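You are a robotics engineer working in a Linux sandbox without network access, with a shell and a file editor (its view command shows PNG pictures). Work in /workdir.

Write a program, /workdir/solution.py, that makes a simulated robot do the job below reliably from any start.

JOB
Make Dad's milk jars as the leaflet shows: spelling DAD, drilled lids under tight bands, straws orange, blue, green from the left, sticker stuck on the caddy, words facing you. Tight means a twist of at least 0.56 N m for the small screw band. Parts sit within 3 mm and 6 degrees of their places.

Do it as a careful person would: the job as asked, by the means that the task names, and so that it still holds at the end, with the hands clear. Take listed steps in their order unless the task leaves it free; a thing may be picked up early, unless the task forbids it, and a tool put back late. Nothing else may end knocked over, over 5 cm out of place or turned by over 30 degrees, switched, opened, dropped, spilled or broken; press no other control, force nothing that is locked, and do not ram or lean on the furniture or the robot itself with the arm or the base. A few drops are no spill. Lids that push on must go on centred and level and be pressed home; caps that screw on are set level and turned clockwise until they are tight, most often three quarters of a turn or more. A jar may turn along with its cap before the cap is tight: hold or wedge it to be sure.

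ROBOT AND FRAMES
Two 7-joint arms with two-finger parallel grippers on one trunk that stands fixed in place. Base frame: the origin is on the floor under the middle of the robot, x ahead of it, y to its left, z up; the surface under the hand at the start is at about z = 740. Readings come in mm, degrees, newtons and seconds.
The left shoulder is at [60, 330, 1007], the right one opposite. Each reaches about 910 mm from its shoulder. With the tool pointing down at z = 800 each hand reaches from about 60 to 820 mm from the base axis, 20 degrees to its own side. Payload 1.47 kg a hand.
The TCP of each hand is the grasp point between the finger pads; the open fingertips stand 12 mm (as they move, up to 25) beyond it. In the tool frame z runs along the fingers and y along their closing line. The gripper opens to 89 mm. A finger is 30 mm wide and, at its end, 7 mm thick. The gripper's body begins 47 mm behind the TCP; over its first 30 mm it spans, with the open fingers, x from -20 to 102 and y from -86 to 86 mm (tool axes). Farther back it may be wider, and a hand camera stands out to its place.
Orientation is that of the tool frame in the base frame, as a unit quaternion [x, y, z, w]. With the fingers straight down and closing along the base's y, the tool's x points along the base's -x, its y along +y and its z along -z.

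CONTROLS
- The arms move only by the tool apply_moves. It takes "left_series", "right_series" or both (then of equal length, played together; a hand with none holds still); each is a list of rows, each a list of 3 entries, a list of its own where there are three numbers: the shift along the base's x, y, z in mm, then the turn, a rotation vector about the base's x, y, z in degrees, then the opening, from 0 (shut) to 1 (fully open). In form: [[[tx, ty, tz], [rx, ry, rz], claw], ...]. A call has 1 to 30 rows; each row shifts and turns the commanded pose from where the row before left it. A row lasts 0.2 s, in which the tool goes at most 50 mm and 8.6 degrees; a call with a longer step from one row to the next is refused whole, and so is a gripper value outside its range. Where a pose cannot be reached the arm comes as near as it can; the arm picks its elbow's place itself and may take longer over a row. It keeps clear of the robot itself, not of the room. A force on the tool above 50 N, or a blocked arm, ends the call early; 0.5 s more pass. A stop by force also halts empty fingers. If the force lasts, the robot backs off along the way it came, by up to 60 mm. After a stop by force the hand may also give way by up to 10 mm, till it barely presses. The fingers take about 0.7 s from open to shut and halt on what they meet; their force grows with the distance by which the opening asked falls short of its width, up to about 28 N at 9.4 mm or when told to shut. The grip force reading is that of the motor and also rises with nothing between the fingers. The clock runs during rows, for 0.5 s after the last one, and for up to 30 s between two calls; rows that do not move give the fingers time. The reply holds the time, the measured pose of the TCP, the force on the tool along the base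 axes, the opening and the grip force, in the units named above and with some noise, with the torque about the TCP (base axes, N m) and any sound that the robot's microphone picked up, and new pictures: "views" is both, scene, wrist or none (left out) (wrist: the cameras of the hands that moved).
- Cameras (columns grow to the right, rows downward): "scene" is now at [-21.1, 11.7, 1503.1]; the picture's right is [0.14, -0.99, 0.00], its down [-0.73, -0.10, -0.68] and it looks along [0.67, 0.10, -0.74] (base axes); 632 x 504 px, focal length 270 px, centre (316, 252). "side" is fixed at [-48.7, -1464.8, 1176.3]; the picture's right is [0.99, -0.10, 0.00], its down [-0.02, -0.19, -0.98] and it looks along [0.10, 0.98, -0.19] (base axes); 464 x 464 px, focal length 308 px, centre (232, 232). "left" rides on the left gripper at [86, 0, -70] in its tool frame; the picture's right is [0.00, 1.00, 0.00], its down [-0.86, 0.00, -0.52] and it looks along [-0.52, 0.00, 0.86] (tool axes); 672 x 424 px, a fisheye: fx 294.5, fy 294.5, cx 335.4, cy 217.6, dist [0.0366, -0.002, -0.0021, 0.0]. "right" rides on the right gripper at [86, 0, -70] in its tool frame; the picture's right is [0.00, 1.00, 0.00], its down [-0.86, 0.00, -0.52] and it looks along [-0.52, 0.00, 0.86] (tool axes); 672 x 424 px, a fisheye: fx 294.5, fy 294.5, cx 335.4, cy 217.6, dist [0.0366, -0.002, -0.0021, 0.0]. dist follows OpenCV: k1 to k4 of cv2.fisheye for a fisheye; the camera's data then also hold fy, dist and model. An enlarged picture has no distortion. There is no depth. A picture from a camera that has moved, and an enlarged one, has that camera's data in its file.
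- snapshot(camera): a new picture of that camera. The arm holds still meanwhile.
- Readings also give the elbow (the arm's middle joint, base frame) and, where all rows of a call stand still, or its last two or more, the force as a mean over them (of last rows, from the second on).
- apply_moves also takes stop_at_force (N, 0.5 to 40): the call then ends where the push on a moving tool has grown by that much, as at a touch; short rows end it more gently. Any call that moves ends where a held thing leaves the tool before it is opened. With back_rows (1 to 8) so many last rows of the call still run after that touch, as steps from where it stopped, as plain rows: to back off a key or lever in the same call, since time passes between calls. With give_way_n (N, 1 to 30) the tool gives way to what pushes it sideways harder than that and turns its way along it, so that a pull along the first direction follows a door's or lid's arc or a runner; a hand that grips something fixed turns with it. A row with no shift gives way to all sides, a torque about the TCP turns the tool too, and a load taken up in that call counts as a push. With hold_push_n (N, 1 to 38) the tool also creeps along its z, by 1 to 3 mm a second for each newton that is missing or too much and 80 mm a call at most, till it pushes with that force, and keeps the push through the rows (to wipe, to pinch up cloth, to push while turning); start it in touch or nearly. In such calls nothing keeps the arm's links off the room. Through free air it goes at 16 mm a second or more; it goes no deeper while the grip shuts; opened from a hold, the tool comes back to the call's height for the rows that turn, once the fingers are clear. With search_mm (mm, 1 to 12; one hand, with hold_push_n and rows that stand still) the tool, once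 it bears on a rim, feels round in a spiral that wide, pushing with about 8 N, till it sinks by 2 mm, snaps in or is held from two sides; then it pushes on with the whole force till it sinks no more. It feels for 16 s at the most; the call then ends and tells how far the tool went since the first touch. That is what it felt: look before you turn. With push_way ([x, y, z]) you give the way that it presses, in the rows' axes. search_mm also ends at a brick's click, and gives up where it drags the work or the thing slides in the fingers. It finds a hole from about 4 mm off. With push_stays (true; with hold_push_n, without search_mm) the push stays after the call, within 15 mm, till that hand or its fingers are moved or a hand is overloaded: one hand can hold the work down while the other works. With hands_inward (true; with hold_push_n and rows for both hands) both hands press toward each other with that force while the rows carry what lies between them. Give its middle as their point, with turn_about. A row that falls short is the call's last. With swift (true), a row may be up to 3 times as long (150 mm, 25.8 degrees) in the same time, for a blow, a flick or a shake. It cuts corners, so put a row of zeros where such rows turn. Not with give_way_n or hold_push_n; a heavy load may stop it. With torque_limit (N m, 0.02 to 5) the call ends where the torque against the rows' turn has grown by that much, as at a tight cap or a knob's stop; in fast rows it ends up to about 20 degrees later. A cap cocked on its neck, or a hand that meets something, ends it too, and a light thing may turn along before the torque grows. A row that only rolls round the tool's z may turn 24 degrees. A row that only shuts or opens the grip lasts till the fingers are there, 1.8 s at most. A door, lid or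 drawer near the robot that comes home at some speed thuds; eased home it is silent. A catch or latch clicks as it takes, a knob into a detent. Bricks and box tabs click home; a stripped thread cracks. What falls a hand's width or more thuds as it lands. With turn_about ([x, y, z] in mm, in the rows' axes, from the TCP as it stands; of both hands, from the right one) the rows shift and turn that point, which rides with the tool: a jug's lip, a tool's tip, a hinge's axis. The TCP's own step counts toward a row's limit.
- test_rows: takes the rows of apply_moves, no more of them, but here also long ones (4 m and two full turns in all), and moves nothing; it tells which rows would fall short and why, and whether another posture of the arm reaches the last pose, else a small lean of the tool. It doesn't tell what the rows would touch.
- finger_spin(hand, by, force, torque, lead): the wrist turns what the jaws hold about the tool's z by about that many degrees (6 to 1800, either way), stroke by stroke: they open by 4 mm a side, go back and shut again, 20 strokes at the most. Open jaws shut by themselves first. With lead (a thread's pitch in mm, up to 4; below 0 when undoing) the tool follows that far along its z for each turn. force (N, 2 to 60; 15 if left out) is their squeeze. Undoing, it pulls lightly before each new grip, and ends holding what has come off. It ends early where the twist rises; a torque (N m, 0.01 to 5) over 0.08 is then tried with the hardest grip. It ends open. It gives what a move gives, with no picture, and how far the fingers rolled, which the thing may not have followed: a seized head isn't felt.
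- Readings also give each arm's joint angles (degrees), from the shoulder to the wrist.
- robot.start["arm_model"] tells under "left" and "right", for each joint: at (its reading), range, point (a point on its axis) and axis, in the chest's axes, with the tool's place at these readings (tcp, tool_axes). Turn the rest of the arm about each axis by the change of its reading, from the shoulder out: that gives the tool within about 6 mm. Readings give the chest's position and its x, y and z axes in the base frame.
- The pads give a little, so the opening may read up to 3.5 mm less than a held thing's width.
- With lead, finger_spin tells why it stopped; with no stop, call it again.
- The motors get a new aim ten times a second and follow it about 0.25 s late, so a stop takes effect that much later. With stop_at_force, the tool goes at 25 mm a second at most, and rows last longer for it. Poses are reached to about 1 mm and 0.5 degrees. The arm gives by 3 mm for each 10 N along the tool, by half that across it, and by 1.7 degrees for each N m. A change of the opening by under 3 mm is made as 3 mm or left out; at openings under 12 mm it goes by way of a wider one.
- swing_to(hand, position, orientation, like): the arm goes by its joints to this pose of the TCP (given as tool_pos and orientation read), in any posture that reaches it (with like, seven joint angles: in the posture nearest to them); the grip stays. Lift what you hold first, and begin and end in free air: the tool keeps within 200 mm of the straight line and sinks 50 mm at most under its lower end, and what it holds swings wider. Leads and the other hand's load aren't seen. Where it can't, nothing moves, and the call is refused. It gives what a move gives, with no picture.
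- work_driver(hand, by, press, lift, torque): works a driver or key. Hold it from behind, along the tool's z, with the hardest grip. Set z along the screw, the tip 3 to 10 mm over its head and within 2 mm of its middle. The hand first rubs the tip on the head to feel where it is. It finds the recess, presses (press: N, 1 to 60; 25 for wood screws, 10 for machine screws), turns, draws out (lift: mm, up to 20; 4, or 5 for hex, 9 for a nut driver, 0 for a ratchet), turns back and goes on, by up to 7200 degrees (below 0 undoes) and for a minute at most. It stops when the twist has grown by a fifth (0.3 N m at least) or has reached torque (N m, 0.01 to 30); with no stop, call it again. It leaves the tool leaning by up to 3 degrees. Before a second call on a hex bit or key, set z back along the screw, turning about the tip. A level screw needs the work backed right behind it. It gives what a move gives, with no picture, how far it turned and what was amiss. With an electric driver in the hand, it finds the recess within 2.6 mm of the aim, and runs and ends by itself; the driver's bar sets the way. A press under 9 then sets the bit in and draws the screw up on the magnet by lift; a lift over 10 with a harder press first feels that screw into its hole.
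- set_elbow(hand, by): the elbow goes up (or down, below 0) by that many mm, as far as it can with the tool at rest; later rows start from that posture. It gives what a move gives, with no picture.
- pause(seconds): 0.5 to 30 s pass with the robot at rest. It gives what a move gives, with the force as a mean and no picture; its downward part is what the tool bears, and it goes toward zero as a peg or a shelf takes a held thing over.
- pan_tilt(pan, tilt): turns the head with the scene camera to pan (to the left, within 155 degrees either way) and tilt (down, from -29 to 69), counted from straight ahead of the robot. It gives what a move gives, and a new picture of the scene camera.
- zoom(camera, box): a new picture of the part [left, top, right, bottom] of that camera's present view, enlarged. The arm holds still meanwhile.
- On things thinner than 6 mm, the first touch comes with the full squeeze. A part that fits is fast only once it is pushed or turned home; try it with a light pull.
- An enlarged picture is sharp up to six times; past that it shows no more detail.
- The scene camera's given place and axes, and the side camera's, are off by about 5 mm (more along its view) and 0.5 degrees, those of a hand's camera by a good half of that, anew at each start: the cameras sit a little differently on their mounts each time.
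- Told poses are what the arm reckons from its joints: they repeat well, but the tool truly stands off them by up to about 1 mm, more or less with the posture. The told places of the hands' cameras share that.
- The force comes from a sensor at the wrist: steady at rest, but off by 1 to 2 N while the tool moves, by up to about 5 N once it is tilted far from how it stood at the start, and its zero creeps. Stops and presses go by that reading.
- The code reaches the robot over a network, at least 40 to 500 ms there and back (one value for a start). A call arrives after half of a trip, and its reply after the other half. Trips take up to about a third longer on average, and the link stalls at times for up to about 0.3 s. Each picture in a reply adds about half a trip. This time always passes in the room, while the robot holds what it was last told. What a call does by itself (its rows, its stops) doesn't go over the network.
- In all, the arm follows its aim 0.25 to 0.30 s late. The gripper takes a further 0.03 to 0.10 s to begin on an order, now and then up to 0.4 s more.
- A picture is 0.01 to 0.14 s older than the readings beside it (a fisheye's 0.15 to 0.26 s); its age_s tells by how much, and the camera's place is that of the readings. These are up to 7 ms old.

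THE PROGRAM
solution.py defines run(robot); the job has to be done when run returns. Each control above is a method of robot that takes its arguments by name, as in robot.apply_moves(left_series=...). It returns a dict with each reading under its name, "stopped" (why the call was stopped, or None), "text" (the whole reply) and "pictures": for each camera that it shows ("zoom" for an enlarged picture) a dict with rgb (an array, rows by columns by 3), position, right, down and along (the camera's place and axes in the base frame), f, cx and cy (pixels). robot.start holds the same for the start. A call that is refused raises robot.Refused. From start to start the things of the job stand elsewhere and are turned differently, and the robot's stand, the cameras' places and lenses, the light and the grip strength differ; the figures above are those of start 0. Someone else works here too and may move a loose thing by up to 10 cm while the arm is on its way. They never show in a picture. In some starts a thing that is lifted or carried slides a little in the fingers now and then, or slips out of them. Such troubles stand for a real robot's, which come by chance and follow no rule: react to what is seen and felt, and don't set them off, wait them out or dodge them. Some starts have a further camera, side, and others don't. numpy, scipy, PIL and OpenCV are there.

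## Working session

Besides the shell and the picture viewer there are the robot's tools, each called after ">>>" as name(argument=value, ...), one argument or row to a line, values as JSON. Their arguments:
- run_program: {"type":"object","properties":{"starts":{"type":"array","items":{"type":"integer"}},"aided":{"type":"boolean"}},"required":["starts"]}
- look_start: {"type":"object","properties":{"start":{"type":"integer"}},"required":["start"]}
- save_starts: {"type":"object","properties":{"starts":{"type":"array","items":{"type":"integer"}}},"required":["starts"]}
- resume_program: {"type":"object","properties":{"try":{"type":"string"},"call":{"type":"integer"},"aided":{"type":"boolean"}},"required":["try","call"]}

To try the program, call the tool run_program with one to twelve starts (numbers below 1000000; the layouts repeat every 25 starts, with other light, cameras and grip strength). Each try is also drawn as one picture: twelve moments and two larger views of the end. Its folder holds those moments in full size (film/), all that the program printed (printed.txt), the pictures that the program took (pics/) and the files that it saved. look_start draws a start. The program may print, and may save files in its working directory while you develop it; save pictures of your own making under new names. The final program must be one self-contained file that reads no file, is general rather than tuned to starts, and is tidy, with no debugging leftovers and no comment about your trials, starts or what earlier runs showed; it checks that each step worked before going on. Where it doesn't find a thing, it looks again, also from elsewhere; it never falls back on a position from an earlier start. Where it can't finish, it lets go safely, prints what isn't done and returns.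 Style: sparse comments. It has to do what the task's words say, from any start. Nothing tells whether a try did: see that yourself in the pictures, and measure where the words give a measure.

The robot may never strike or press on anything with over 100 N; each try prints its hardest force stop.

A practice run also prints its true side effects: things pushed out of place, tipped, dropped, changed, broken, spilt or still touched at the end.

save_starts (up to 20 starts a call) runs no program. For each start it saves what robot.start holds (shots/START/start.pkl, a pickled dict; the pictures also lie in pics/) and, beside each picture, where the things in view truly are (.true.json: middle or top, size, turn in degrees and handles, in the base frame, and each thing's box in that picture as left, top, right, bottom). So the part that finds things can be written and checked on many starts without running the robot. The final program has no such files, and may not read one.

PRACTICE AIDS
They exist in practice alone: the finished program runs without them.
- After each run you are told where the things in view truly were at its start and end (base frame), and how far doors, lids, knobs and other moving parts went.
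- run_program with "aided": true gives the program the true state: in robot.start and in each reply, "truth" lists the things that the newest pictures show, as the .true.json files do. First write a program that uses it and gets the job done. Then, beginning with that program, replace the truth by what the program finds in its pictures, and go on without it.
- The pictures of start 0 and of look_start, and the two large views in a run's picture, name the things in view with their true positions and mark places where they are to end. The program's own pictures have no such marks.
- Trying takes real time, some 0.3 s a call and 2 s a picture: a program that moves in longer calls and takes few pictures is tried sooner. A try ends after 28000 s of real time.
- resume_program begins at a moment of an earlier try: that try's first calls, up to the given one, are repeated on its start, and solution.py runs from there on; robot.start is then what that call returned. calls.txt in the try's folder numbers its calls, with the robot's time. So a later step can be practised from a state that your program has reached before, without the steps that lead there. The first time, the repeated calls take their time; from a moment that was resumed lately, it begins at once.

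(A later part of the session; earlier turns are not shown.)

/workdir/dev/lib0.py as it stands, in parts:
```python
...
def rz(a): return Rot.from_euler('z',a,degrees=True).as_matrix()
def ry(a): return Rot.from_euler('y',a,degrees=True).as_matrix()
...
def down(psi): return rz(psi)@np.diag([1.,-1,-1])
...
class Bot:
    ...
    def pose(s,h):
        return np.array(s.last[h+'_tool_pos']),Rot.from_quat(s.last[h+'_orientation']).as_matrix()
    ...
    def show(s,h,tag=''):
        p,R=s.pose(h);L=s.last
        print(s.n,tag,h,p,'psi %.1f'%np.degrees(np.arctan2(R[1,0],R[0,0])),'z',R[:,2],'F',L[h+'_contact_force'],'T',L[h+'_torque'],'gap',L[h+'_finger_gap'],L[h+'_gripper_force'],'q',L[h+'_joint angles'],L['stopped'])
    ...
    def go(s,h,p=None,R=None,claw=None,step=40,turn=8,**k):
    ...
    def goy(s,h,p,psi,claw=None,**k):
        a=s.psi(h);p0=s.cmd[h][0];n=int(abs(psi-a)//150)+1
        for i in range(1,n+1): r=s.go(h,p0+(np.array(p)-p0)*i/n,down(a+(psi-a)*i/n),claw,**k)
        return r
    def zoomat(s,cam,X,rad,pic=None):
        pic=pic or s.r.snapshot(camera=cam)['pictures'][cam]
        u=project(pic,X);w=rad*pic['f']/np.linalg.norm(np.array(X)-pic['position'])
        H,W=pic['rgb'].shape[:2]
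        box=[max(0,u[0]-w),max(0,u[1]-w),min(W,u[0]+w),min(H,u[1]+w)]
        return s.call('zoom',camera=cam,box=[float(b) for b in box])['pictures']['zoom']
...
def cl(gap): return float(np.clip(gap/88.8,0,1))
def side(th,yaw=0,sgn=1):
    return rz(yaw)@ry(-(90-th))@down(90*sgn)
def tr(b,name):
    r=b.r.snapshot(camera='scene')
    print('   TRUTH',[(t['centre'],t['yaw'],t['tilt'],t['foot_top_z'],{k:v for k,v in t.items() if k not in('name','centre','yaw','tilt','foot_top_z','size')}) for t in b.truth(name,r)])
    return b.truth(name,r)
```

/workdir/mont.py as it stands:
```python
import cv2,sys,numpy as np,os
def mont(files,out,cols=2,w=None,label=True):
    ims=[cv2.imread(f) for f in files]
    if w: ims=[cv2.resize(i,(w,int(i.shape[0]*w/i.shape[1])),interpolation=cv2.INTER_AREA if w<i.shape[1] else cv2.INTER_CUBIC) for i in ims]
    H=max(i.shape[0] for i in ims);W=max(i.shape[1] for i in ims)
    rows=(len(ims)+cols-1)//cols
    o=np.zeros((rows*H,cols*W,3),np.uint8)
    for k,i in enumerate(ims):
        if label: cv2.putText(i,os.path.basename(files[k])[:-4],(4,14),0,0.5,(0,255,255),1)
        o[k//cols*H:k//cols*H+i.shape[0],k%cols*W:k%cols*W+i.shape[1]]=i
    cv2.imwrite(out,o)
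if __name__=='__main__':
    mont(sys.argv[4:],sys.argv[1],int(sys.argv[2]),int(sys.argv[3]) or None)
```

>>> resume_program(
  try="007_start0",
  call=13,
  aided=true,
)

```text
start 0: the program ran to its end; ended at 66 s after 39 calls; force stops 0; side effects: sip tray b is still touched; sip sticker is still touched; picture: runs/008_start0/film.png
truly, at the start (base frame, mm): oak jar caddy middle [604.0, 34.0, 757.0], turned -88.0 degrees; small mason jar middle [590.0, 322.0, 793.0], turned -89.0 degrees; small drilled lid middle [659.0, -177.0, 759.0], turned -90.0 degrees; striped straw middle [756.0, 306.0, 825.0], turned -89.0 degrees; small mason jar middle [607.0, 229.0, 793.0], turned -89.0 degrees; small drilled lid middle [658.0, -269.0, 759.0], turned -90.0 degrees; striped straw middle [753.0, 426.0, 825.0], turned -89.0 degrees; small mason jar middle [551.0, 434.0, 793.0], turned 120.0 degrees; small drilled lid middle [658.0, -361.0, 759.0], turned -90.0 degrees; striped straw middle [754.0, 366.0, 825.0], turned -89.0 degrees; speech bubble sticker middle [568.0, -252.0, 786.0], turned -90.0 degrees; small screw band middle [746.0, -177.0, 753.0], turned -90.0 degrees; small screw band middle [745.0, -361.0, 753.0], turned -90.0 degrees; small screw band middle [745.0, -269.0, 753.0], turned -90.0 degrees; jar tray middle [650.0, 323.0, 760.0], turned -89.0 degrees
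truly, at the end (base frame, mm): oak jar caddy middle [440.0, 21.0, 757.0], turned -90.0 degrees; small mason jar middle [590.0, 322.0, 793.0], turned -89.0 degrees; small drilled lid middle [660.0, -178.0, 759.0], turned -90.0 degrees; small mason jar middle [607.0, 229.0, 793.0], turned -89.0 degrees; small drilled lid middle [660.0, -270.0, 759.0], turned -90.0 degrees; small drilled lid middle [659.0, -362.0, 759.0], turned -90.0 degrees; speech bubble sticker middle [570.0, -253.0, 824.0], turned -92.0 degrees; small screw band middle [747.0, -179.0, 753.0], turned -90.0 degrees; small screw band middle [746.0, -363.0, 753.0], turned -90.0 degrees; small screw band middle [747.0, -271.0, 753.0], turned -90.0 degrees; lid tray middle [655.0, -273.0, 763.0], turned -90.0 degrees; oak breakfast board middle [615.0, -310.0, 450.0], turned -90.0 degrees; milk jar leaflet middle [920.0, 31.0, 873.0], turned -92.0 degrees; napkin middle [942.0, -324.0, 762.0], its own corners [[914.0, -223.0, 741.0], [955.0, -347.0, 741.0], [961.0, -428.0, 741.0], [885.0, -259.0, 741.0]], 24% lying open; bow tie box middle [775.0, -300.0, 449.0], turned -90.0 degrees
0 q [-12.4, 47.0, 30.4, 150.4, 16.9, -82.6, 71.4] None
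    L [-6.3, 5.9, 19.9] 
17  right [ 534.9 -250.7  809.8] psi -89.6 z [ 0.91  0.01 -0.42] F [-1.9, 0.9, 0.7] T [-0.05, -0.04, -0.13] gap 0.5 23.1 q [-12.4, 46.7, 30.6, 150.6, 17.0, -82.6, 71.4] None
    L [-6.2, 6.0, 19.9] 
   TRUTH [([571.0, -253.0, 794.0], -92.0, 22, [786.0, 802.0], {})]
19  right [ 534.5 -251.6  811.3] psi -89.6 z [ 0.91  0.01 -0.42] F [-1.9, 1.2, 0.8] T [-0.07, -0.01, -0.17] gap 0.5 23.3 q [-12.6, 46.4, 30.6, 150.8, 17.0, -82.4, 71.5] None
    L [-6.2, 5.9, 20.0] 
20  right [ 535. -251.  813.] psi -89.6 z [ 0.91  0.01 -0.42] F [-2.0, 1.2, 1.0] T [-0.07, 0.02, -0.17] gap 0.5 23.4 q [-12.6, 46.0, 30.8, 150.9, 17.2, -82.1, 71.5] None
    L [-6.2, 5.8, 19.8] 
21  right [ 534.7 -251.   814.3] psi -89.6 z [ 0.91  0.01 -0.42] F [-2.0, 1.3, 0.9] T [-0.08, -0.01, -0.19] gap 0.5 23.6 q [-12.7, 45.6, 31.0, 151.1, 17.4, -82.0, 71.5] None
    L [-6.3, 6.0, 19.9] 
   TRUTH [([571.0, -253.0, 797.0], -92.0, 24, [789.0, 806.0], {})]
23  right [ 535.2 -250.5  815.5] psi -89.6 z [ 0.91  0.01 -0.42] F [-1.8, 1.2, 0.7] T [-0.07, -0.01, -0.17] gap 0.5 23.5 q [-12.7, 45.3, 31.1, 151.1, 17.6, -81.8, 71.5] None
    L [-6.3, 6.0, 20.0] 
24  right [ 534.7 -250.4  817. ] psi -89.6 z [ 0.91  0.01 -0.42] F [-1.6, 1.3, 1.1] T [-0.08, 0.06, -0.19] gap 0.5 23.9 q [-12.8, 44.9, 31.3, 151.4, 17.7, -81.6, 71.6] None
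    L [-6.2, 6.1, 20.1] 
25  right [ 535.5 -251.3  818.8] psi -89.6 z [ 0.91  0.01 -0.42] F [-1.5, 1.4, 1.1] T [-0.08, 0.06, -0.2] gap 0.5 23.6 q [-13.0, 44.5, 31.4, 151.5, 17.8, -81.3, 71.6] None
    L [-6.4, 6.1, 19.9] 
26  right [ 534.9 -250.8  820.6] psi -89.6 z [ 0.91  0.01 -0.42] F [-1.6, 1.2, 1.1] T [-0.08, 0.06, -0.19] gap 0.5 24.0 q [-13.0, 44.1, 31.6, 151.8, 18.0, -81.1, 71.6] None
    L [-6.2, 5.8, 19.8] 
27  right [ 534.2 -250.6  822.1] psi -89.6 z [ 0.91  0.01 -0.42] F [-1.7, 1.1, 0.8] T [-0.07, 0.02, -0.16] gap 0.5 23.0 q [-13.1, 43.7, 31.8, 152.0, 18.2, -81.0, 71.6] None
    L [-6.2, 6.0, 19.6] 
28  right [ 534.9 -250.9  823.4] psi -89.6 z [ 0.91  0.01 -0.42] F [-2.1, 1.3, 1.1] T [-0.1, 0.03, -0.19] gap 0.5 22.9 q [-13.2, 43.4, 31.9, 152.1, 18.3, -80.7, 71.7] None
    L [-6.1, 5.9, 19.7] 
   TRUTH [([571.0, -253.0, 807.0], -92.0, 25, [797.0, 816.0], {})]
30  right [ 534.6 -251.   840.8] psi -89.6 z [ 0.91  0.01 -0.42] F [-1.8, 1.2, 0.9] T [-0.07, 0.02, -0.17] gap 0.5 23.7 q [-14.2, 38.9, 33.7, 153.8, 20.0, -78.1, 72.0] None
   TRUTH [([570.0, -252.0, 824.0], -92.0, 25, [815.0, 833.0], {})]
```

```bash
cd /workdir; head -c 4200 runs/008_start0/printed.txt | cut -c1-230; python3 mont.py pics/a.png 3 600 $(ls runs/008_start0/pics/*_zoom.png)
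```

```text
3  right [ 480.3 -251.3  900.3] psi -89.6 z [ 0.91  0.01 -0.42] F [-2.1, 1.5, 0.9] T [-0.09, 0.0, -0.21] gap 30.5 0.0 q [-19.3, 18.9, 45.2, 167.9, 28.5, -72.2, 78.1] None
6  left [ 569.1 -167.   780.3] psi -65.0 z [ 0.24 -0.52 -0.82] F [-0.8, -0.2, -0.3] T [0.01, -0.11, 0.06] gap 0.0 18.7 q [25.3, 48.3, 21.1, 96.4, 7.8, 6.2, -37.1] None
7  left [ 570.2 -167.1  774.1] psi -65.0 z [ 0.24 -0.52 -0.82] F [-0.7, 0.1, -0.2] T [-0.03, -0.09, 0.05] gap 0.0 18.9 q [25.3, 49.2, 21.1, 96.0, 7.6, 5.8, -37.2] stopped in row 1 (left hand): the force on the tool changed by as m
8  left [ 570.3 -167.5  774. ] psi -65.1 z [ 0.25 -0.52 -0.82] F [-1.5, 1.0, 6.3] T [-0.01, -0.07, 0.07] gap 0.0 22.1 q [25.2, 49.3, 21.3, 96.2, 7.5, 5.1, -37.4] None
480.4, -251.1, 900.1]
right_orientation: [0.597, -0.595, 0.378, -0.383]
right_contact_force: [-1.5, 1.2, 0.8]
right_torque: [-0.08, 0.02, -0.18]
right_finger_gap: 30.5
right_gripper_force: 0.0
right_joint angles: [-19.3, 19.0, 45.1, 167.8, 28.4, -72.2, 78.1]
right_elbow: [194.9, -338.1, 1271.7]
left joints allow a turn about the tool's z of: [190.0, -250.0]
chest position: [0.1, 0.0, 1007.0]
chest axes: [[1.0, 0.0, 0.0002], [0.0, 1.0, -0.0001], [-0.0002, 0.0001, 1.0]]
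head pan, tilt: [8.2, 47.4]
10  right [ 535.2 -251.1  800.9] psi -89.6 z [ 0.91  0.01 -0.42] F [-1.9, 1.2, 1.1] T [-0.08, 0.04, -0.18] gap 30.5 0.0 q [-11.9, 48.9, 29.7, 149.5, 16.1, -83.7, 71.3] None
11  right [ 534.6 -250.8  802.4] psi -89.6 z [ 0.91  0.01 -0.42] F [-1.9, 1.2, 1.0] T [-0.08, 0.03, -0.17] gap 25.2 0.0 q [-12.0, 48.6, 29.8, 149.8, 16.3, -83.6, 71.3] None
    L [-7.4, 6.7, 18.8] 
12  right [ 534.5 -250.5  803.8] psi -89.6 z [ 0.91  0.01 -0.42] F [-2.0, 1.2, 1.1] T [-0.08, 0.03, -0.17] gap 20.5 0.0 q [-12.0, 48.3, 29.9, 149.9, 16.4, -83.6, 71.3] None
    L [-7.4, 6.7, 18.9] 
13  right [ 535.  -251.7  802.8] psi -89.6 z [ 0.91  0.01 -0.42] F [-0.5, 1.3, -5.9] T [0.01, 0.12, -0.18] gap 16.5 2.9 q [-12.2, 48.2, 29.9, 149.9, 16.3, -83.2, 71.4] None
    L [-6.1, 5.5, 18.8] 
14  right [ 534.7 -251.2  807.1] psi -89.6 z [ 0.91  0.01 -0.42] F [-1.8, 1.3, 0.9] T [-0.08, 0.01, -0.19] gap 10.5 0.1 q [-12.4, 47.3, 30.3, 150.4, 16.7, -82.8, 71.5] None
    L [-6.3, 6.0, 19.9] 
   TRUTH [([570.0, -252.0, 790.0], -90.0, 11, [786.0, 794.0], {})]
16  right [ 535.3 -250.7  808.2] psi -89.6 z [ 0.91  0.01 -0.42] F [-1.8, 1.1, 0.8] T [-0.07, 0.0, -0.15] gap 4.8 0.0 q [-12.4, 47.0, 30.4, 150.4, 16.9, -82.6, 71.4] None
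    L [-6.3, 5.9, 19.9] 
17  right [ 534.9 -250.7  809.8] psi -89.6 z [ 0.91  0.01 -0.42] F [-1.9, 0.9, 0.7] T [-0.05, -0.04, -0.13] gap 0.5 23.1 q [-12.4, 46.7, 30.6, 150.6, 17.0, -82.6, 71.4] None
    L [-6.2, 6.0, 19.9] 
   TRUTH [([571.0, -253.0, 794.0], -92.0, 22, [786.0, 802.0], {})]
19  right [ 534.5 -251.6  811.3] psi -89.6 z [ 0.91  0.01 -0.42] F [-1.9, 1.2, 0.8] T [-0.07, -0.01, -0.17] gap 0.5 23.3 q [-12.6, 46.4, 30.6, 150.8, 17.0, -82.4, 71.5] None
    L [-6.2, 5.9, 20.0] 
20  right [ 535. -251.  813.] psi -89.6 z [ 0.91  0.01 -0.42] F [-2.0, 1.2, 1.0] T [-0.07, 0.02, -0.17] gap 0.5 23.4 q [-12.6, 46.0, 30.8, 150.9, 17.2, -82.1, 71.5] None
    L [-6.2, 5.8, 19.8] 
21  right [ 534.7 -251.   814.3] psi -89.6 z [ 0.91  0.01 -0.42] F [-2.0, 1.3, 0.9] T [-0.08, -0.01, -0.19] gap 0.5 23.6 q [-12.7, 45.6, 31.0, 151.1, 17.4, -82.0, 71.5] None
    L [-6.3, 6.0, 19.9] 
   TRUTH [([571.0, -253.0, 797.0], -92.0, 24, [789.0, 806.0], {})]
23  right [ 535.2 -250.5  815.5] psi -89.6 z [ 0.91  0.01 -0.42] F [-1.8, 1.2, 0.7] T [-0.07, -0.01, -0.17] gap 0.5 23.5 q [-12.7, 45.3, 31.1, 151.1, 17.6, -81.8, 71.5] None
    L [-6.3, 6.0, 20.0] 
24  right [ 534.7 -250.4  817. ] psi -89.6 z [ 0.91  0.01 -0.42] F [-1.6, 1.3, 1.1] T [-0.08, 0.06, -0.19] gap 0.5 23.9 q [-12.8, 44.9, 31.3, 151.4, 17.7, -81.6, 71.6] None
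    L [-6.2, 6.1, 20.1] 
25  right [ 535.5 -251.3  818.8] psi -89.6 z [ 0.91  0.01 -0.42] F [-1.5, 1.4, 1.1] T [-0.08, 0.06, -0.2] gap 0.5 23.6 q [-13.0, 44.5, 31.4, 151.5, 17.8, -81.3, 71.6] None
    L [-6.4, 6.1, 19.9] 
26  right [ 534.9 -250.8  820.6] psi -89.6 z [ 0.91  0.01 -0.42] F [-1.6, 1.2, 1.1] T [-0.08, 0.06, -0.19] gap 0.5 24.0 q
```

View /workdir/pics/a.png

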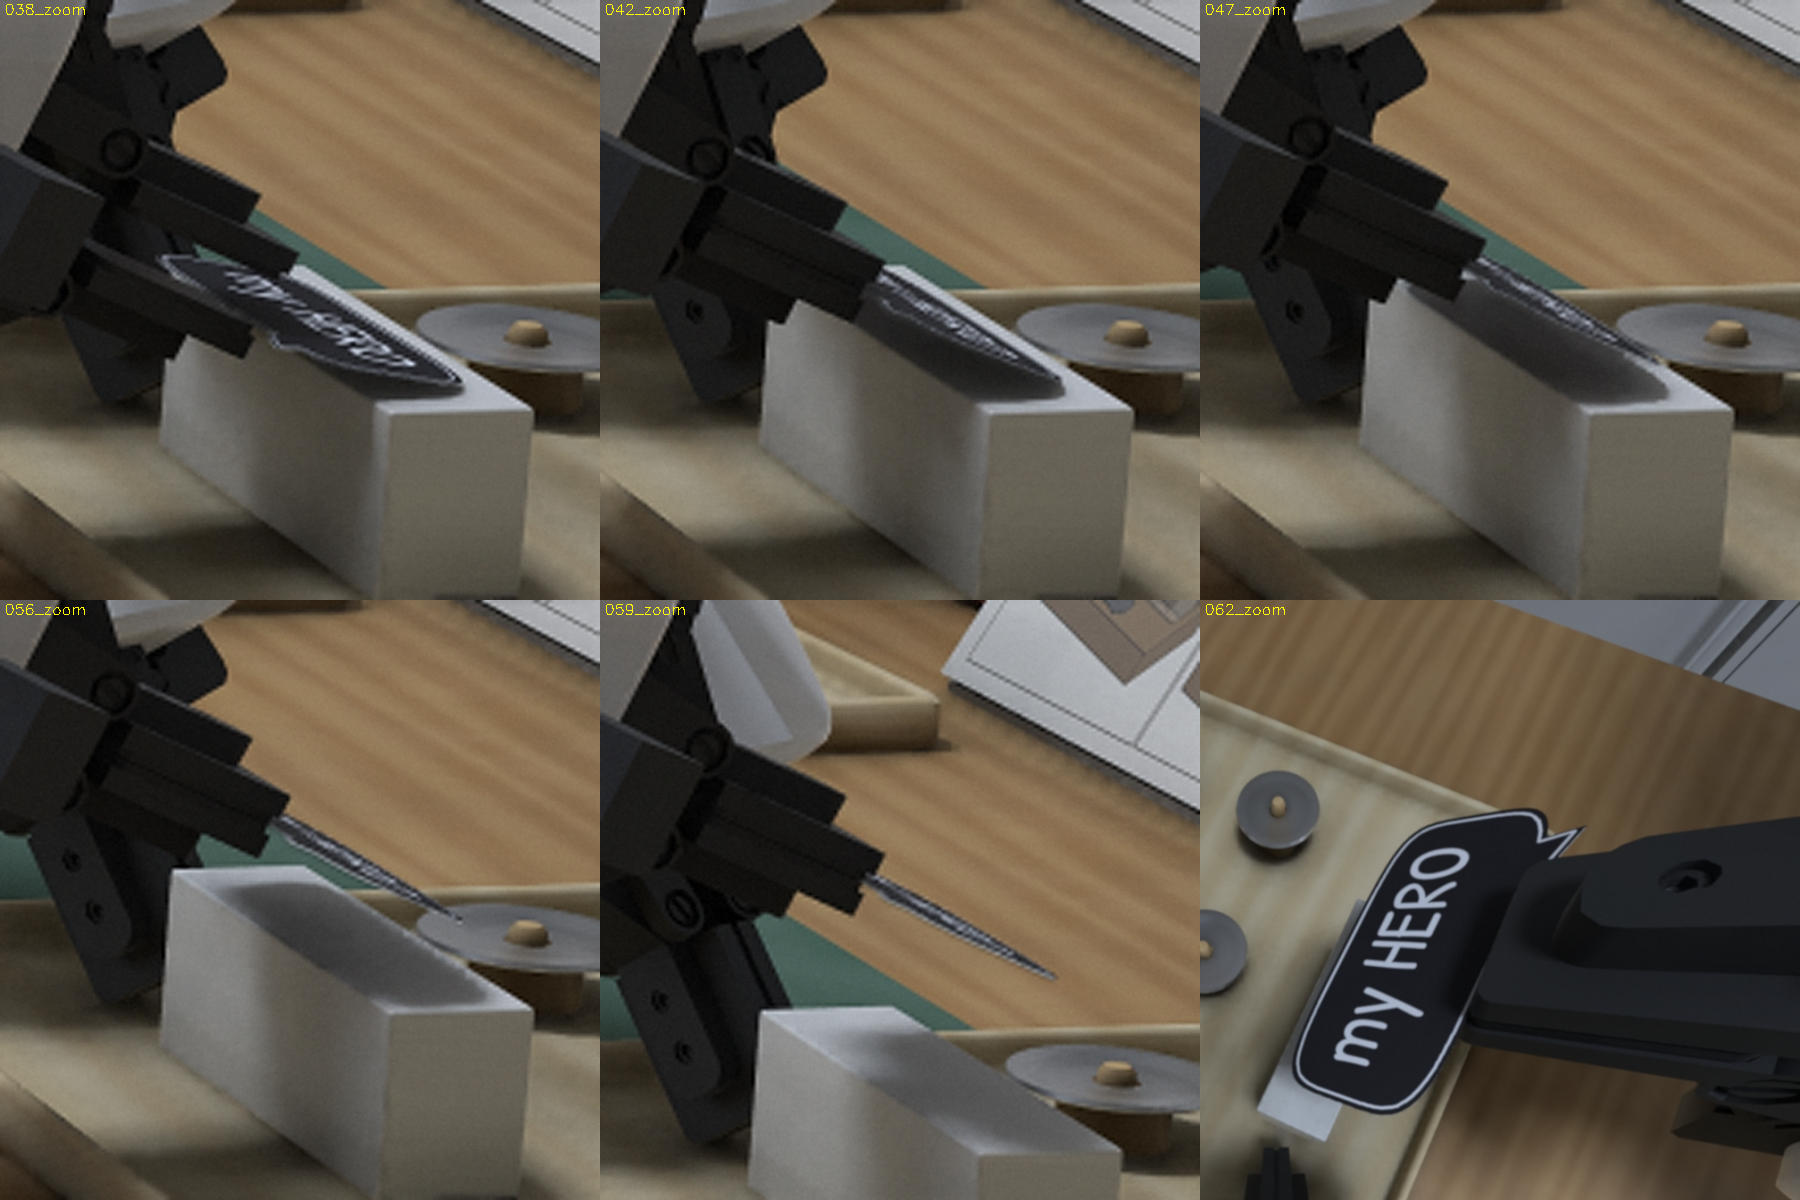

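```bash
cd /workdir; tail -3 runs/008_start0/calls.txt; cat >> dev/lib0.py <<'E'
def lean(az,t,psi=0): return rz(az)@ry(-t)@down(psi)
def extra(r):
    t=r['text'];keep=[l for l in t.split('\n') if not l.startswith(('left','right','chest','head','time'))]
    if keep: print('   TEXT',keep)
E
cat > dev/e4.py <<'E'
def run(robot):
    b=Bot(robot);h='right';b.claw[h]=0;b.claw['left']=0
    b.go('left',b.cmd['left'][0]+[0,0,100]);b.go('left',[450,200,950],down(-60))
    p=b.cmd[h][0];S=np.array([570.5,-252.3,824]);off=p-S
    T=np.array([406+1.7,21,774+7.7])
    b.go(h,T+off+[0,0,50]);b.go(h,T+off+[0,0,6]);b.show(h);tr(b,'sticker')
    r=b.go(h,T+off+[0,0,-3],step=2,stop_at_force=2);b.show(h);extra(r);tr(b,'sticker')
    sc=robot.snapshot(camera='side')['pictures']['side']
    b.zoomat('side',T,60,sc)
    p,R=b.cmd[h]
    r=b.go(h,claw=cl(8));b.show(h);extra(r);tr(b,'sticker');b.zoomat('side',T,60,sc)
    r=b.go(h,p+[-6,0,0],step=3);b.show(h);extra(r);tr(b,'sticker');b.zoomat('side',T,60,sc)
    r=b.go(h,p+[-20,0,0],step=3);b.show(h);extra(r);tr(b,'sticker');b.zoomat('side',T,60,sc)
    b.go(h,p+[-20,-100,100]);b.zoomat('scene',T,130)
    b.goy('left',[406,21,830],-90)
    r=b.go('left',[406,21,790],stop_at_force=3);b.show('left');extra(r);tr(b,'sticker')
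    for f in(5,10,20):
        r=b.go('left',hold_push_n=f);b.show('left');extra(r);tr(b,'sticker')
    b.go('left',[406,21,830]);b.zoomat('left',T,80)
E
cat dev/lib0.py dev/e4.py > solution.py
```

```text
50 65.7 s snapshot
51 65.9 s snapshot
52 66.2 s zoom
```

>>> resume_program(
  try="008_start0",
  call=52,
  aided=true,
)

```text
start 0: the program ran to its end; ended at 91 s after 33 calls; force stops 0; side effects: none; picture: runs/009_start0/film.png
truly, at the start (base frame, mm): oak jar caddy middle [604.0, 34.0, 757.0], turned -88.0 degrees; small mason jar middle [590.0, 322.0, 793.0], turned -89.0 degrees; small drilled lid middle [659.0, -177.0, 759.0], turned -90.0 degrees; striped straw middle [756.0, 306.0, 825.0], turned -89.0 degrees; small mason jar middle [607.0, 229.0, 793.0], turned -89.0 degrees; small drilled lid middle [658.0, -269.0, 759.0], turned -90.0 degrees; striped straw middle [753.0, 426.0, 825.0], turned -89.0 degrees; small mason jar middle [551.0, 434.0, 793.0], turned 120.0 degrees; small drilled lid middle [658.0, -361.0, 759.0], turned -90.0 degrees; striped straw middle [754.0, 366.0, 825.0], turned -89.0 degrees; speech bubble sticker middle [568.0, -252.0, 786.0], turned -90.0 degrees; small screw band middle [746.0, -177.0, 753.0], turned -90.0 degrees; small screw band middle [745.0, -361.0, 753.0], turned -90.0 degrees; small screw band middle [745.0, -269.0, 753.0], turned -90.0 degrees; jar tray middle [650.0, 323.0, 760.0], turned -89.0 degrees
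truly, at the end (base frame, mm): oak jar caddy middle [440.0, 21.0, 757.0], turned -90.0 degrees; small mason jar middle [590.0, 322.0, 793.0], turned -89.0 degrees; small drilled lid middle [660.0, -178.0, 759.0], turned -90.0 degrees; striped straw middle [756.0, 306.0, 825.0], turned -89.0 degrees; small mason jar middle [607.0, 229.0, 793.0], turned -89.0 degrees; small drilled lid middle [660.0, -270.0, 759.0], turned -90.0 degrees; small mason jar middle [551.0, 434.0, 793.0], turned 120.0 degrees; small drilled lid middle [659.0, -362.0, 759.0], turned -90.0 degrees; striped straw middle [754.0, 366.0, 825.0], turned -89.0 degrees; speech bubble sticker middle [411.0, 23.0, 774.0], turned -86.0 degrees; small screw band middle [747.0, -179.0, 753.0], turned -90.0 degrees; small screw band middle [746.0, -363.0, 753.0], turned -90.0 degrees; small screw band middle [747.0, -271.0, 753.0], turned -90.0 degrees; lid tray middle [655.0, -273.0, 763.0], turned -90.0 degrees; jar tray middle [650.0, 323.0, 760.0], turned -89.0 degrees
4  right [372.2  22.3 804.5] psi -89.7 z [ 0.91  0.01 -0.42] F [-1.9, 1.0, 1.0] T [-0.06, 0.02, -0.15] gap 0.5 23.8 q [58.6, 49.8, 22.2, 126.2, 75.3, -79.5, 79.4] None
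   TRUTH [([408.0, 22.0, 785.0], -89.0, 29, [775.0, 796.0], {})]
5  right [371.5  22.3 795.7] psi -89.6 z [ 0.91  0.01 -0.42] F [-1.9, 1.4, 0.8] T [-0.09, -0.01, -0.21] gap 0.5 24.0 q [58.9, 51.3, 21.8, 125.7, 74.8, -79.7, 80.2] None
   TRUTH [([410.0, 22.0, 783.0], -88.0, 18, [774.0, 793.0], {})]
7  right [371.4  22.3 796. ] psi -89.7 z [ 0.91  0.01 -0.42] F [-1.7, 1.4, 3.4] T [-0.08, 0.01, -0.21] gap 7.5 0.1 q [58.9, 51.2, 21.8, 125.7, 74.8, -79.7, 80.2] None
   TRUTH [([411.0, 23.0, 776.0], -86.0, 4, [774.0, 778.0], {})]
9  right [366.   22.9 796. ] psi -89.6 z [ 0.91  0.01 -0.42] F [-0.9, 2.0, 2.7] T [-0.07, -0.05, -0.19] gap 7.5 0.1 q [61.2, 50.8, 20.4, 125.9, 76.1, -78.9, 81.0] None
   TRUTH [([411.0, 23.0, 776.0], -86.0, 4, [774.0, 778.0], {})]
11  right [352.2  21.4 795.6] psi -89.7 z [ 0.91  0.01 -0.42] F [-1.7, 1.2, 0.7] T [-0.08, 0.0, -0.17] gap 8.0 0.1 q [63.6, 50.5, 20.0, 126.7, 78.1, -78.9, 82.1] None
   TRUTH [([411.0, 23.0, 776.0], -86.0, 4, [774.0, 778.0], {})]
16  left [402.9  23.  801.4] psi -89.7 z [-0.01  0.01 -1.  ] F [-0.3, -0.2, 0.1] T [0.02, -0.06, 0.0] gap 0.0 19.1 q [18.6, 15.3, 23.3, 129.4, -10.3, 37.7, -40.3] stopped in row 1 (left hand): the force on the tool changed by as much as was asked; the commanded pose now lies on the row's line, as far along as the tool got
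   TEXT ["stopped in row 1 (left hand): the force on the tool changed by as much as was asked; the commanded pose now lies on the row's line, as far along as the tool got"]
   TRUTH [([411.0, 23.0, 774.0], -86.0, 0, [774.0, 775.0], {})]
17  left [403.3  22.9 799.5] psi -89.7 z [-0.    0.01 -1.  ] F [-0.2, 0.1, -0.2] T [-0.01, -0.04, 0.01] gap 0.0 19.0 q [18.7, 15.5, 23.2, 129.4, -10.5, 37.5, -40.1] None
   TRUTH [([411.0, 23.0, 774.0], -86.0, 0, [774.0, 775.0], {})]
18  left [403.4  22.7 798.7] psi -89.7 z [-0.    0.01 -1.  ] F [-2.3, 2.1, 7.6] T [-0.03, 0.04, -0.02] gap 0.0 22.2 q [18.7, 15.6, 23.2, 129.5, -10.6, 37.2, -40.1] None
   TRUTH [([411.0, 23.0, 774.0], -86.0, 0, [774.0, 775.0], {})]
19  left [403.5  22.7 798.6] psi -89.8 z [-0.01  0.01 -1.  ] F [-6.0, 4.8, 17.2] T [-0.1, 0.12, -0.05] gap 0.0 21.6 q [18.5, 15.6, 23.3, 129.6, -10.4, 36.9, -40.5] None
   TRUTH [([411.0, 23.0, 774.0], -86.0, 0, [774.0, 775.0], {})]
```

```bash
cd /workdir; python3 mont.py pics/a.png 3 600 $(ls runs/009_start0/pics/*_zoom.png)
```

```text
(no output)
```

View /workdir/pics/a.png

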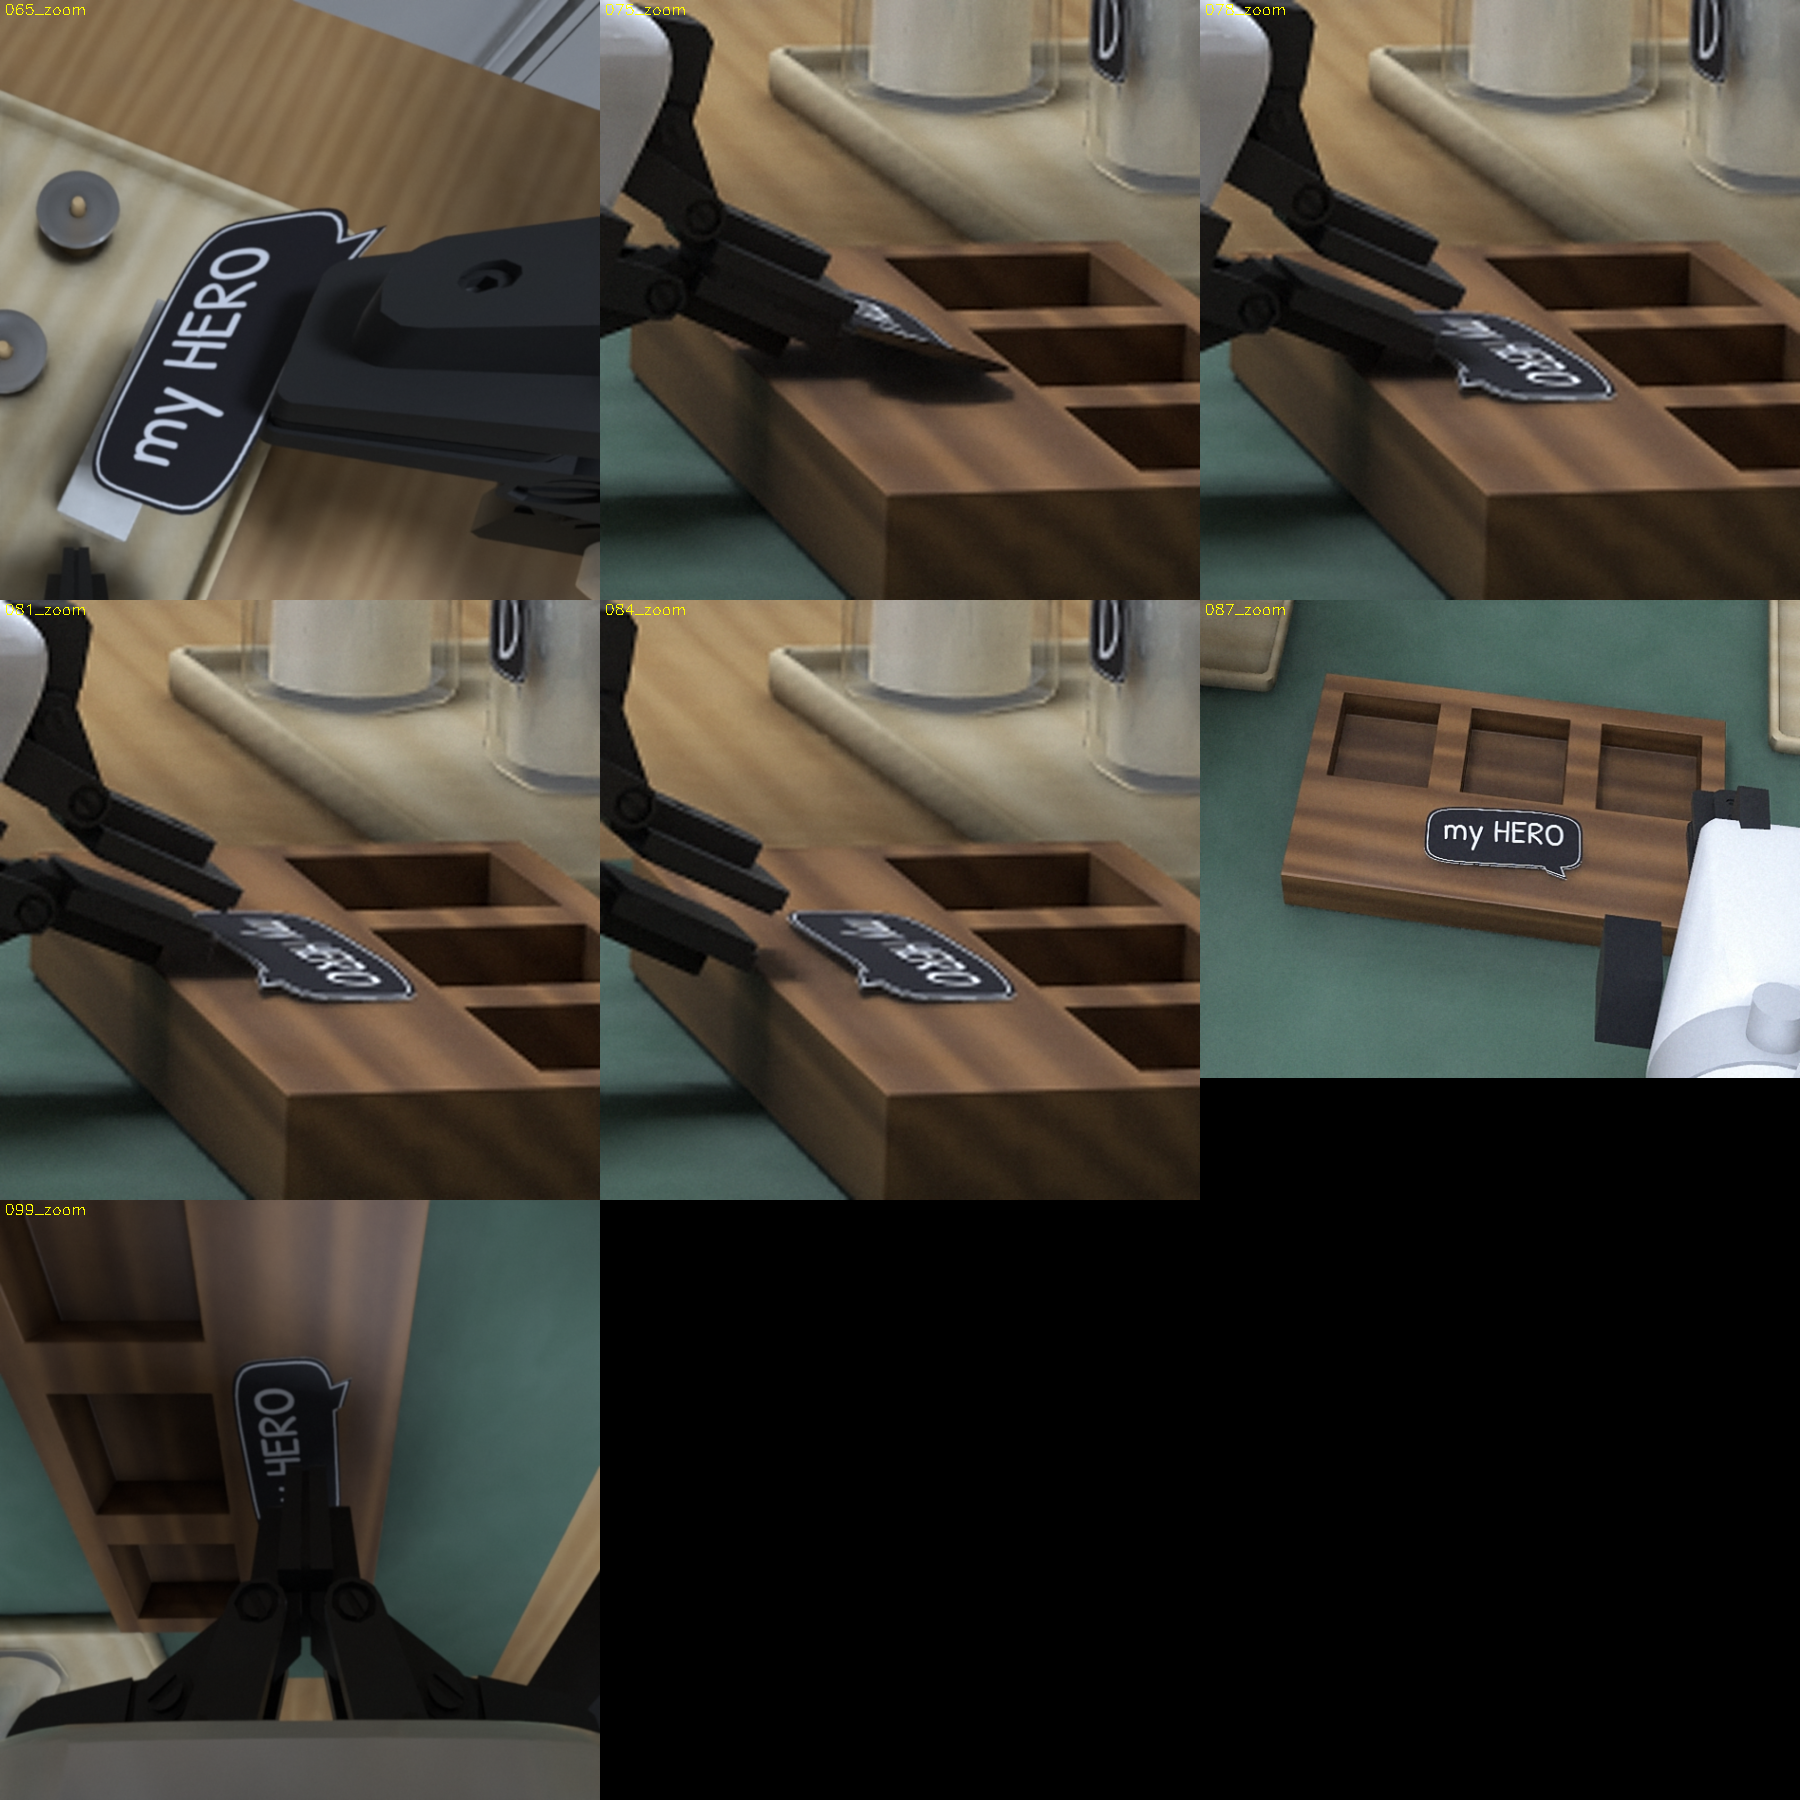

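```bash
cd /workdir; cat >> dev/lib0.py <<'E'
def fine(b,h,p,R=None,tol=.35,n=4,v=False,**k):
    p=np.array(p,float);R=b.cmd[h][1] if R is None else R
    b.go(h,p,R,**k)
    for i in range(n+1):
        q,Q=b.pose(h);e=np.linalg.norm(q-p);a=Rot.from_matrix(R@Q.T).as_rotvec(degrees=True)
        if v: print('     err',p-q,a)
        if (e<tol and np.linalg.norm(a)<.25) or i==n: break
        b.cmd[h]=(q,Q);b.go(h,p,R)
def sh(b,h,tag=''):
    p,R=b.pose(h);L=b.last
    print(b.n,tag,h[0],p,'F',L[h+'_contact_force'],'T',L[h+'_torque'],'gap',L[h+'_finger_gap'],L[h+'_gripper_force'],(L['stopped'] or '')[:70])
E
cat > dev/e3.py <<'E'
def run(robot):
    b=Bot(robot);h='right'
    S=np.array([568,-252,786.3]);th=22
    R=side(th,0,-1)
    b.goy(h,[480,-252,900],-90,claw=cl(24));b.go(h,R=R)
    RL=lean(-65,35);tip=np.array([575,-180,746.]);pl=tip-RL[:,2]*24.3
    b.go('left',[450,100,950],claw=0);b.go('left',pl+[0,0,80],RL);fine(b,'left',pl+[0,0,14],v=True,tol=.1)
    b.go('left',pl-[0,0,5],stop_at_force=4);sh(b,'left')
    r=b.go('left',hold_push_n=18,push_way=[0,0,-1],push_stays=True);sh(b,'left')
    tip=np.array([560.5,-252,786+1.5])
    p=tip-R[:,2]*24.5
    b.go(h,p+[-40,0,0]);fine(b,h,p+[-20,0,0],v=True,tol=.1);b.go(h,p,step=5,stop_at_force=5);sh(b,h)
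    sc=robot.snapshot(camera='side')['pictures']['side']
    b.go(h,claw=0);sh(b,h);sh(b,'left');b.zoomat('side',S,60,sc);tr(b,'sticker')
    for k in range(1,8):
        r=b.go(h,p+[0,0,k*2]);sh(b,h)
        if k in(2,4,7): tr(b,'sticker')
    b.go(h,p+[0,0,40],step=5);sh(b,h);b.zoomat('side',S+[0,0,30],60,sc);s=tr(b,'sticker')[0];b.zoomat('left',S+[0,0,30],60)
    b.go('left',b.cmd['left'][0]+[0,0,100]);b.go('left',[450,200,950],down(-60))
    p=b.pose(h)[0];off=p-s['centre']
    T=np.array([406+1.3,21,774+7.])
    b.go(h,T+off+[0,0,50]);fine(b,h,T+off+[0,0,4],v=True);sh(b,h);tr(b,'sticker')
    for k in range(3):
        r=b.go(h,T+off+[0,0,1-k*1.5]);sh(b,h);tr(b,'sticker')
    b.zoomat('side',T,60,sc)
    p,R=b.cmd[h]
    r=b.go(h,claw=cl(6));sh(b,h);tr(b,'sticker');b.zoomat('side',T,60,sc)
    for d in(3,6,10,20):
        r=b.go(h,p+[-d,0,0],step=3);sh(b,h);extra(r);tr(b,'sticker')
    b.zoomat('side',T,60,sc)
E
cat dev/lib0.py dev/e3.py > solution.py
```

```text
(no output)
```

>>> resume_program(
  try="007_start0",
  call=13,
  aided=true,
)

```text
start 0: the program ran to its end; ended at 89 s after 66 calls; force stops 0; side effects: sip caddy is still touched; sip sticker is still touched; picture: runs/010_start0/film.png
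truly, at the start (base frame, mm): oak jar caddy middle [604.0, 34.0, 757.0], turned -88.0 degrees; small mason jar middle [590.0, 322.0, 793.0], turned -89.0 degrees; small drilled lid middle [659.0, -177.0, 759.0], turned -90.0 degrees; striped straw middle [756.0, 306.0, 825.0], turned -89.0 degrees; small mason jar middle [607.0, 229.0, 793.0], turned -89.0 degrees; small drilled lid middle [658.0, -269.0, 759.0], turned -90.0 degrees; striped straw middle [753.0, 426.0, 825.0], turned -89.0 degrees; small mason jar middle [551.0, 434.0, 793.0], turned 120.0 degrees; small drilled lid middle [658.0, -361.0, 759.0], turned -90.0 degrees; striped straw middle [754.0, 366.0, 825.0], turned -89.0 degrees; speech bubble sticker middle [568.0, -252.0, 786.0], turned -90.0 degrees; small screw band middle [746.0, -177.0, 753.0], turned -90.0 degrees; small screw band middle [745.0, -361.0, 753.0], turned -90.0 degrees; small screw band middle [745.0, -269.0, 753.0], turned -90.0 degrees; jar tray middle [650.0, 323.0, 760.0], turned -89.0 degrees
truly, at the end (base frame, mm): oak jar caddy middle [440.0, 21.0, 757.0], turned -90.0 degrees; small mason jar middle [590.0, 322.0, 793.0], turned -89.0 degrees; small drilled lid middle [661.0, -179.0, 759.0], turned -90.0 degrees; striped straw middle [756.0, 306.0, 825.0], turned -89.0 degrees; small mason jar middle [607.0, 229.0, 793.0], turned -89.0 degrees; small drilled lid middle [660.0, -271.0, 759.0], turned -90.0 degrees; striped straw middle [753.0, 426.0, 825.0], turned -89.0 degrees; small mason jar middle [551.0, 434.0, 793.0], turned 120.0 degrees; small drilled lid middle [659.0, -363.0, 759.0], turned -90.0 degrees; striped straw middle [754.0, 366.0, 825.0], turned -89.0 degrees; speech bubble sticker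 middle [390.0, 21.0, 779.0], turned -90.0 degrees; small screw band middle [748.0, -179.0, 753.0], turned -90.0 degrees; small screw band middle [746.0, -363.0, 753.0], turned -90.0 degrees; small screw band middle [747.0, -271.0, 753.0], turned -90.0 degrees; jar tray middle [650.0, 323.0, 760.0], turned -89.0 degrees; lid tray middle [655.0, -274.0, 763.0], turned -90.0 degrees
)]
22  r [ 540.  -251.9  801.3] F [0.1, 0.3, 4.8] T [-0.07, -0.25, -0.26] gap 1.2 23.5 
23  r [ 540.1 -251.9  803.6] F [-0.4, 0.6, 4.9] T [-0.05, -0.25, -0.19] gap 0.8 23.4 
   TRUTH [([571.0, -253.0, 792.0], -91.0, 19, [786.0, 799.0], {})]
24  r [ 539.3 -251.8  804.4] F [-1.1, 1.0, 3.4] T [-0.06, -0.16, -0.17] gap 0.5 23.8 
25  r [ 537.8 -251.6  805. ] F [-2.1, 2.2, 4.3] T [-0.03, -0.09, -0.13] gap 0.5 23.6 
   TRUTH [([569.0, -253.0, 793.0], -91.0, 21, [786.0, 800.0], {})]
26  r [ 538.  -251.9  805.3] F [-1.5, 1.0, 1.9] T [-0.07, -0.03, -0.18] gap 0.5 23.0 
27  r [ 537.8 -252.1  807.7] F [-1.8, 1.4, 0.8] T [-0.08, 0.02, -0.21] gap 0.5 23.9 
28  r [ 537.9 -252.   809.6] F [-1.9, 1.5, 0.9] T [-0.08, 0.03, -0.22] gap 0.5 23.7 
   TRUTH [([568.0, -253.0, 797.0], -91.0, 22, [790.0, 805.0], {})]
29  r [ 538.  -252.4  835.4] F [-1.9, 1.1, 0.9] T [-0.06, 0.03, -0.16] gap 0.5 23.6 
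   TRUTH [([569.0, -253.0, 823.0], -91.0, 22, [815.0, 831.0], {})]
     err [-1.2  0.4  1.1] [-0.14 -0.08  0.2 ]
     err [ 0.5 -0.1 -0.6] [-0.09 -0.08 -0.16]
     err [ 0.3 -0.2  0.4] [-0.09 -0.08 -0.16]
     err [ 0.5 -0.3 -0.5] [-0.07 -0.15  0.25]
     err [-0.8 -0.7  0.5] [0.29 0.44 0.29]
39  r [377.6  22.4 796.8] F [-1.9, 1.4, 0.7] T [-0.08, 0.01, -0.2] gap 0.5 23.5 
   TRUTH [([408.0, 21.0, 785.0], -90.0, 22, [777.0, 792.0], {})]
40  r [377.5  21.2 793.8] F [-1.9, 1.2, 1.1] T [-0.07, 0.03, -0.19] gap 0.5 23.8 
   TRUTH [([409.0, 20.0, 781.0], -90.0, 21, [774.0, 789.0], {})]
41  r [377.4  21.4 793.4] F [-2.3, 1.2, 2.6] T [-0.07, -0.08, -0.22] gap 0.5 23.5 
   TRUTH [([409.0, 20.0, 781.0], -90.0, 21, [774.0, 789.0], {})]
42  r [377.4  21.4 793.4] F [-2.3, 0.7, 6.2] T [-0.09, -0.05, -0.2] gap 0.5 23.5 
   TRUTH [([409.0, 20.0, 781.0], -90.0, 21, [774.0, 789.0], {})]
44  r [377.3  21.1 794.2] F [-1.9, 0.5, 3.4] T [-0.1, 0.02, -0.23] gap 5.5 0.1 
   TRUTH [([408.0, 20.0, 781.0], -90.0, 22, [774.0, 789.0], {})]
46  r [374.5  21.6 792.4] F [-0.8, 0.8, 4.2] T [-0.09, 0.01, -0.21] gap 5.5 0.0 
   TRUTH [([405.0, 21.0, 782.0], -90.0, 22, [774.0, 790.0], {})]
47  r [372.7  21.7 792.3] F [0.3, 1.4, 4.7] T [-0.06, -0.02, -0.18] gap 5.5 0.0 
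   TRUTH [([404.0, 21.0, 782.0], -90.0, 22, [774.0, 790.0], {})]
48  r [368.9  21.8 792.4] F [1.1, 2.1, 5.8] T [-0.07, -0.09, -0.22] gap 5.5 0.0 
   TRUTH [([400.0, 21.0, 782.0], -90.0, 22, [774.0, 790.0], {})]
49  r [357.5  21.7 791.3] F [-1.3, 1.4, 2.2] T [-0.05, -0.03, -0.22] gap 5.5 0.1 
   TRUTH [([390.0, 21.0, 779.0], -90.0, 14, [774.0, 784.0], {})]
```

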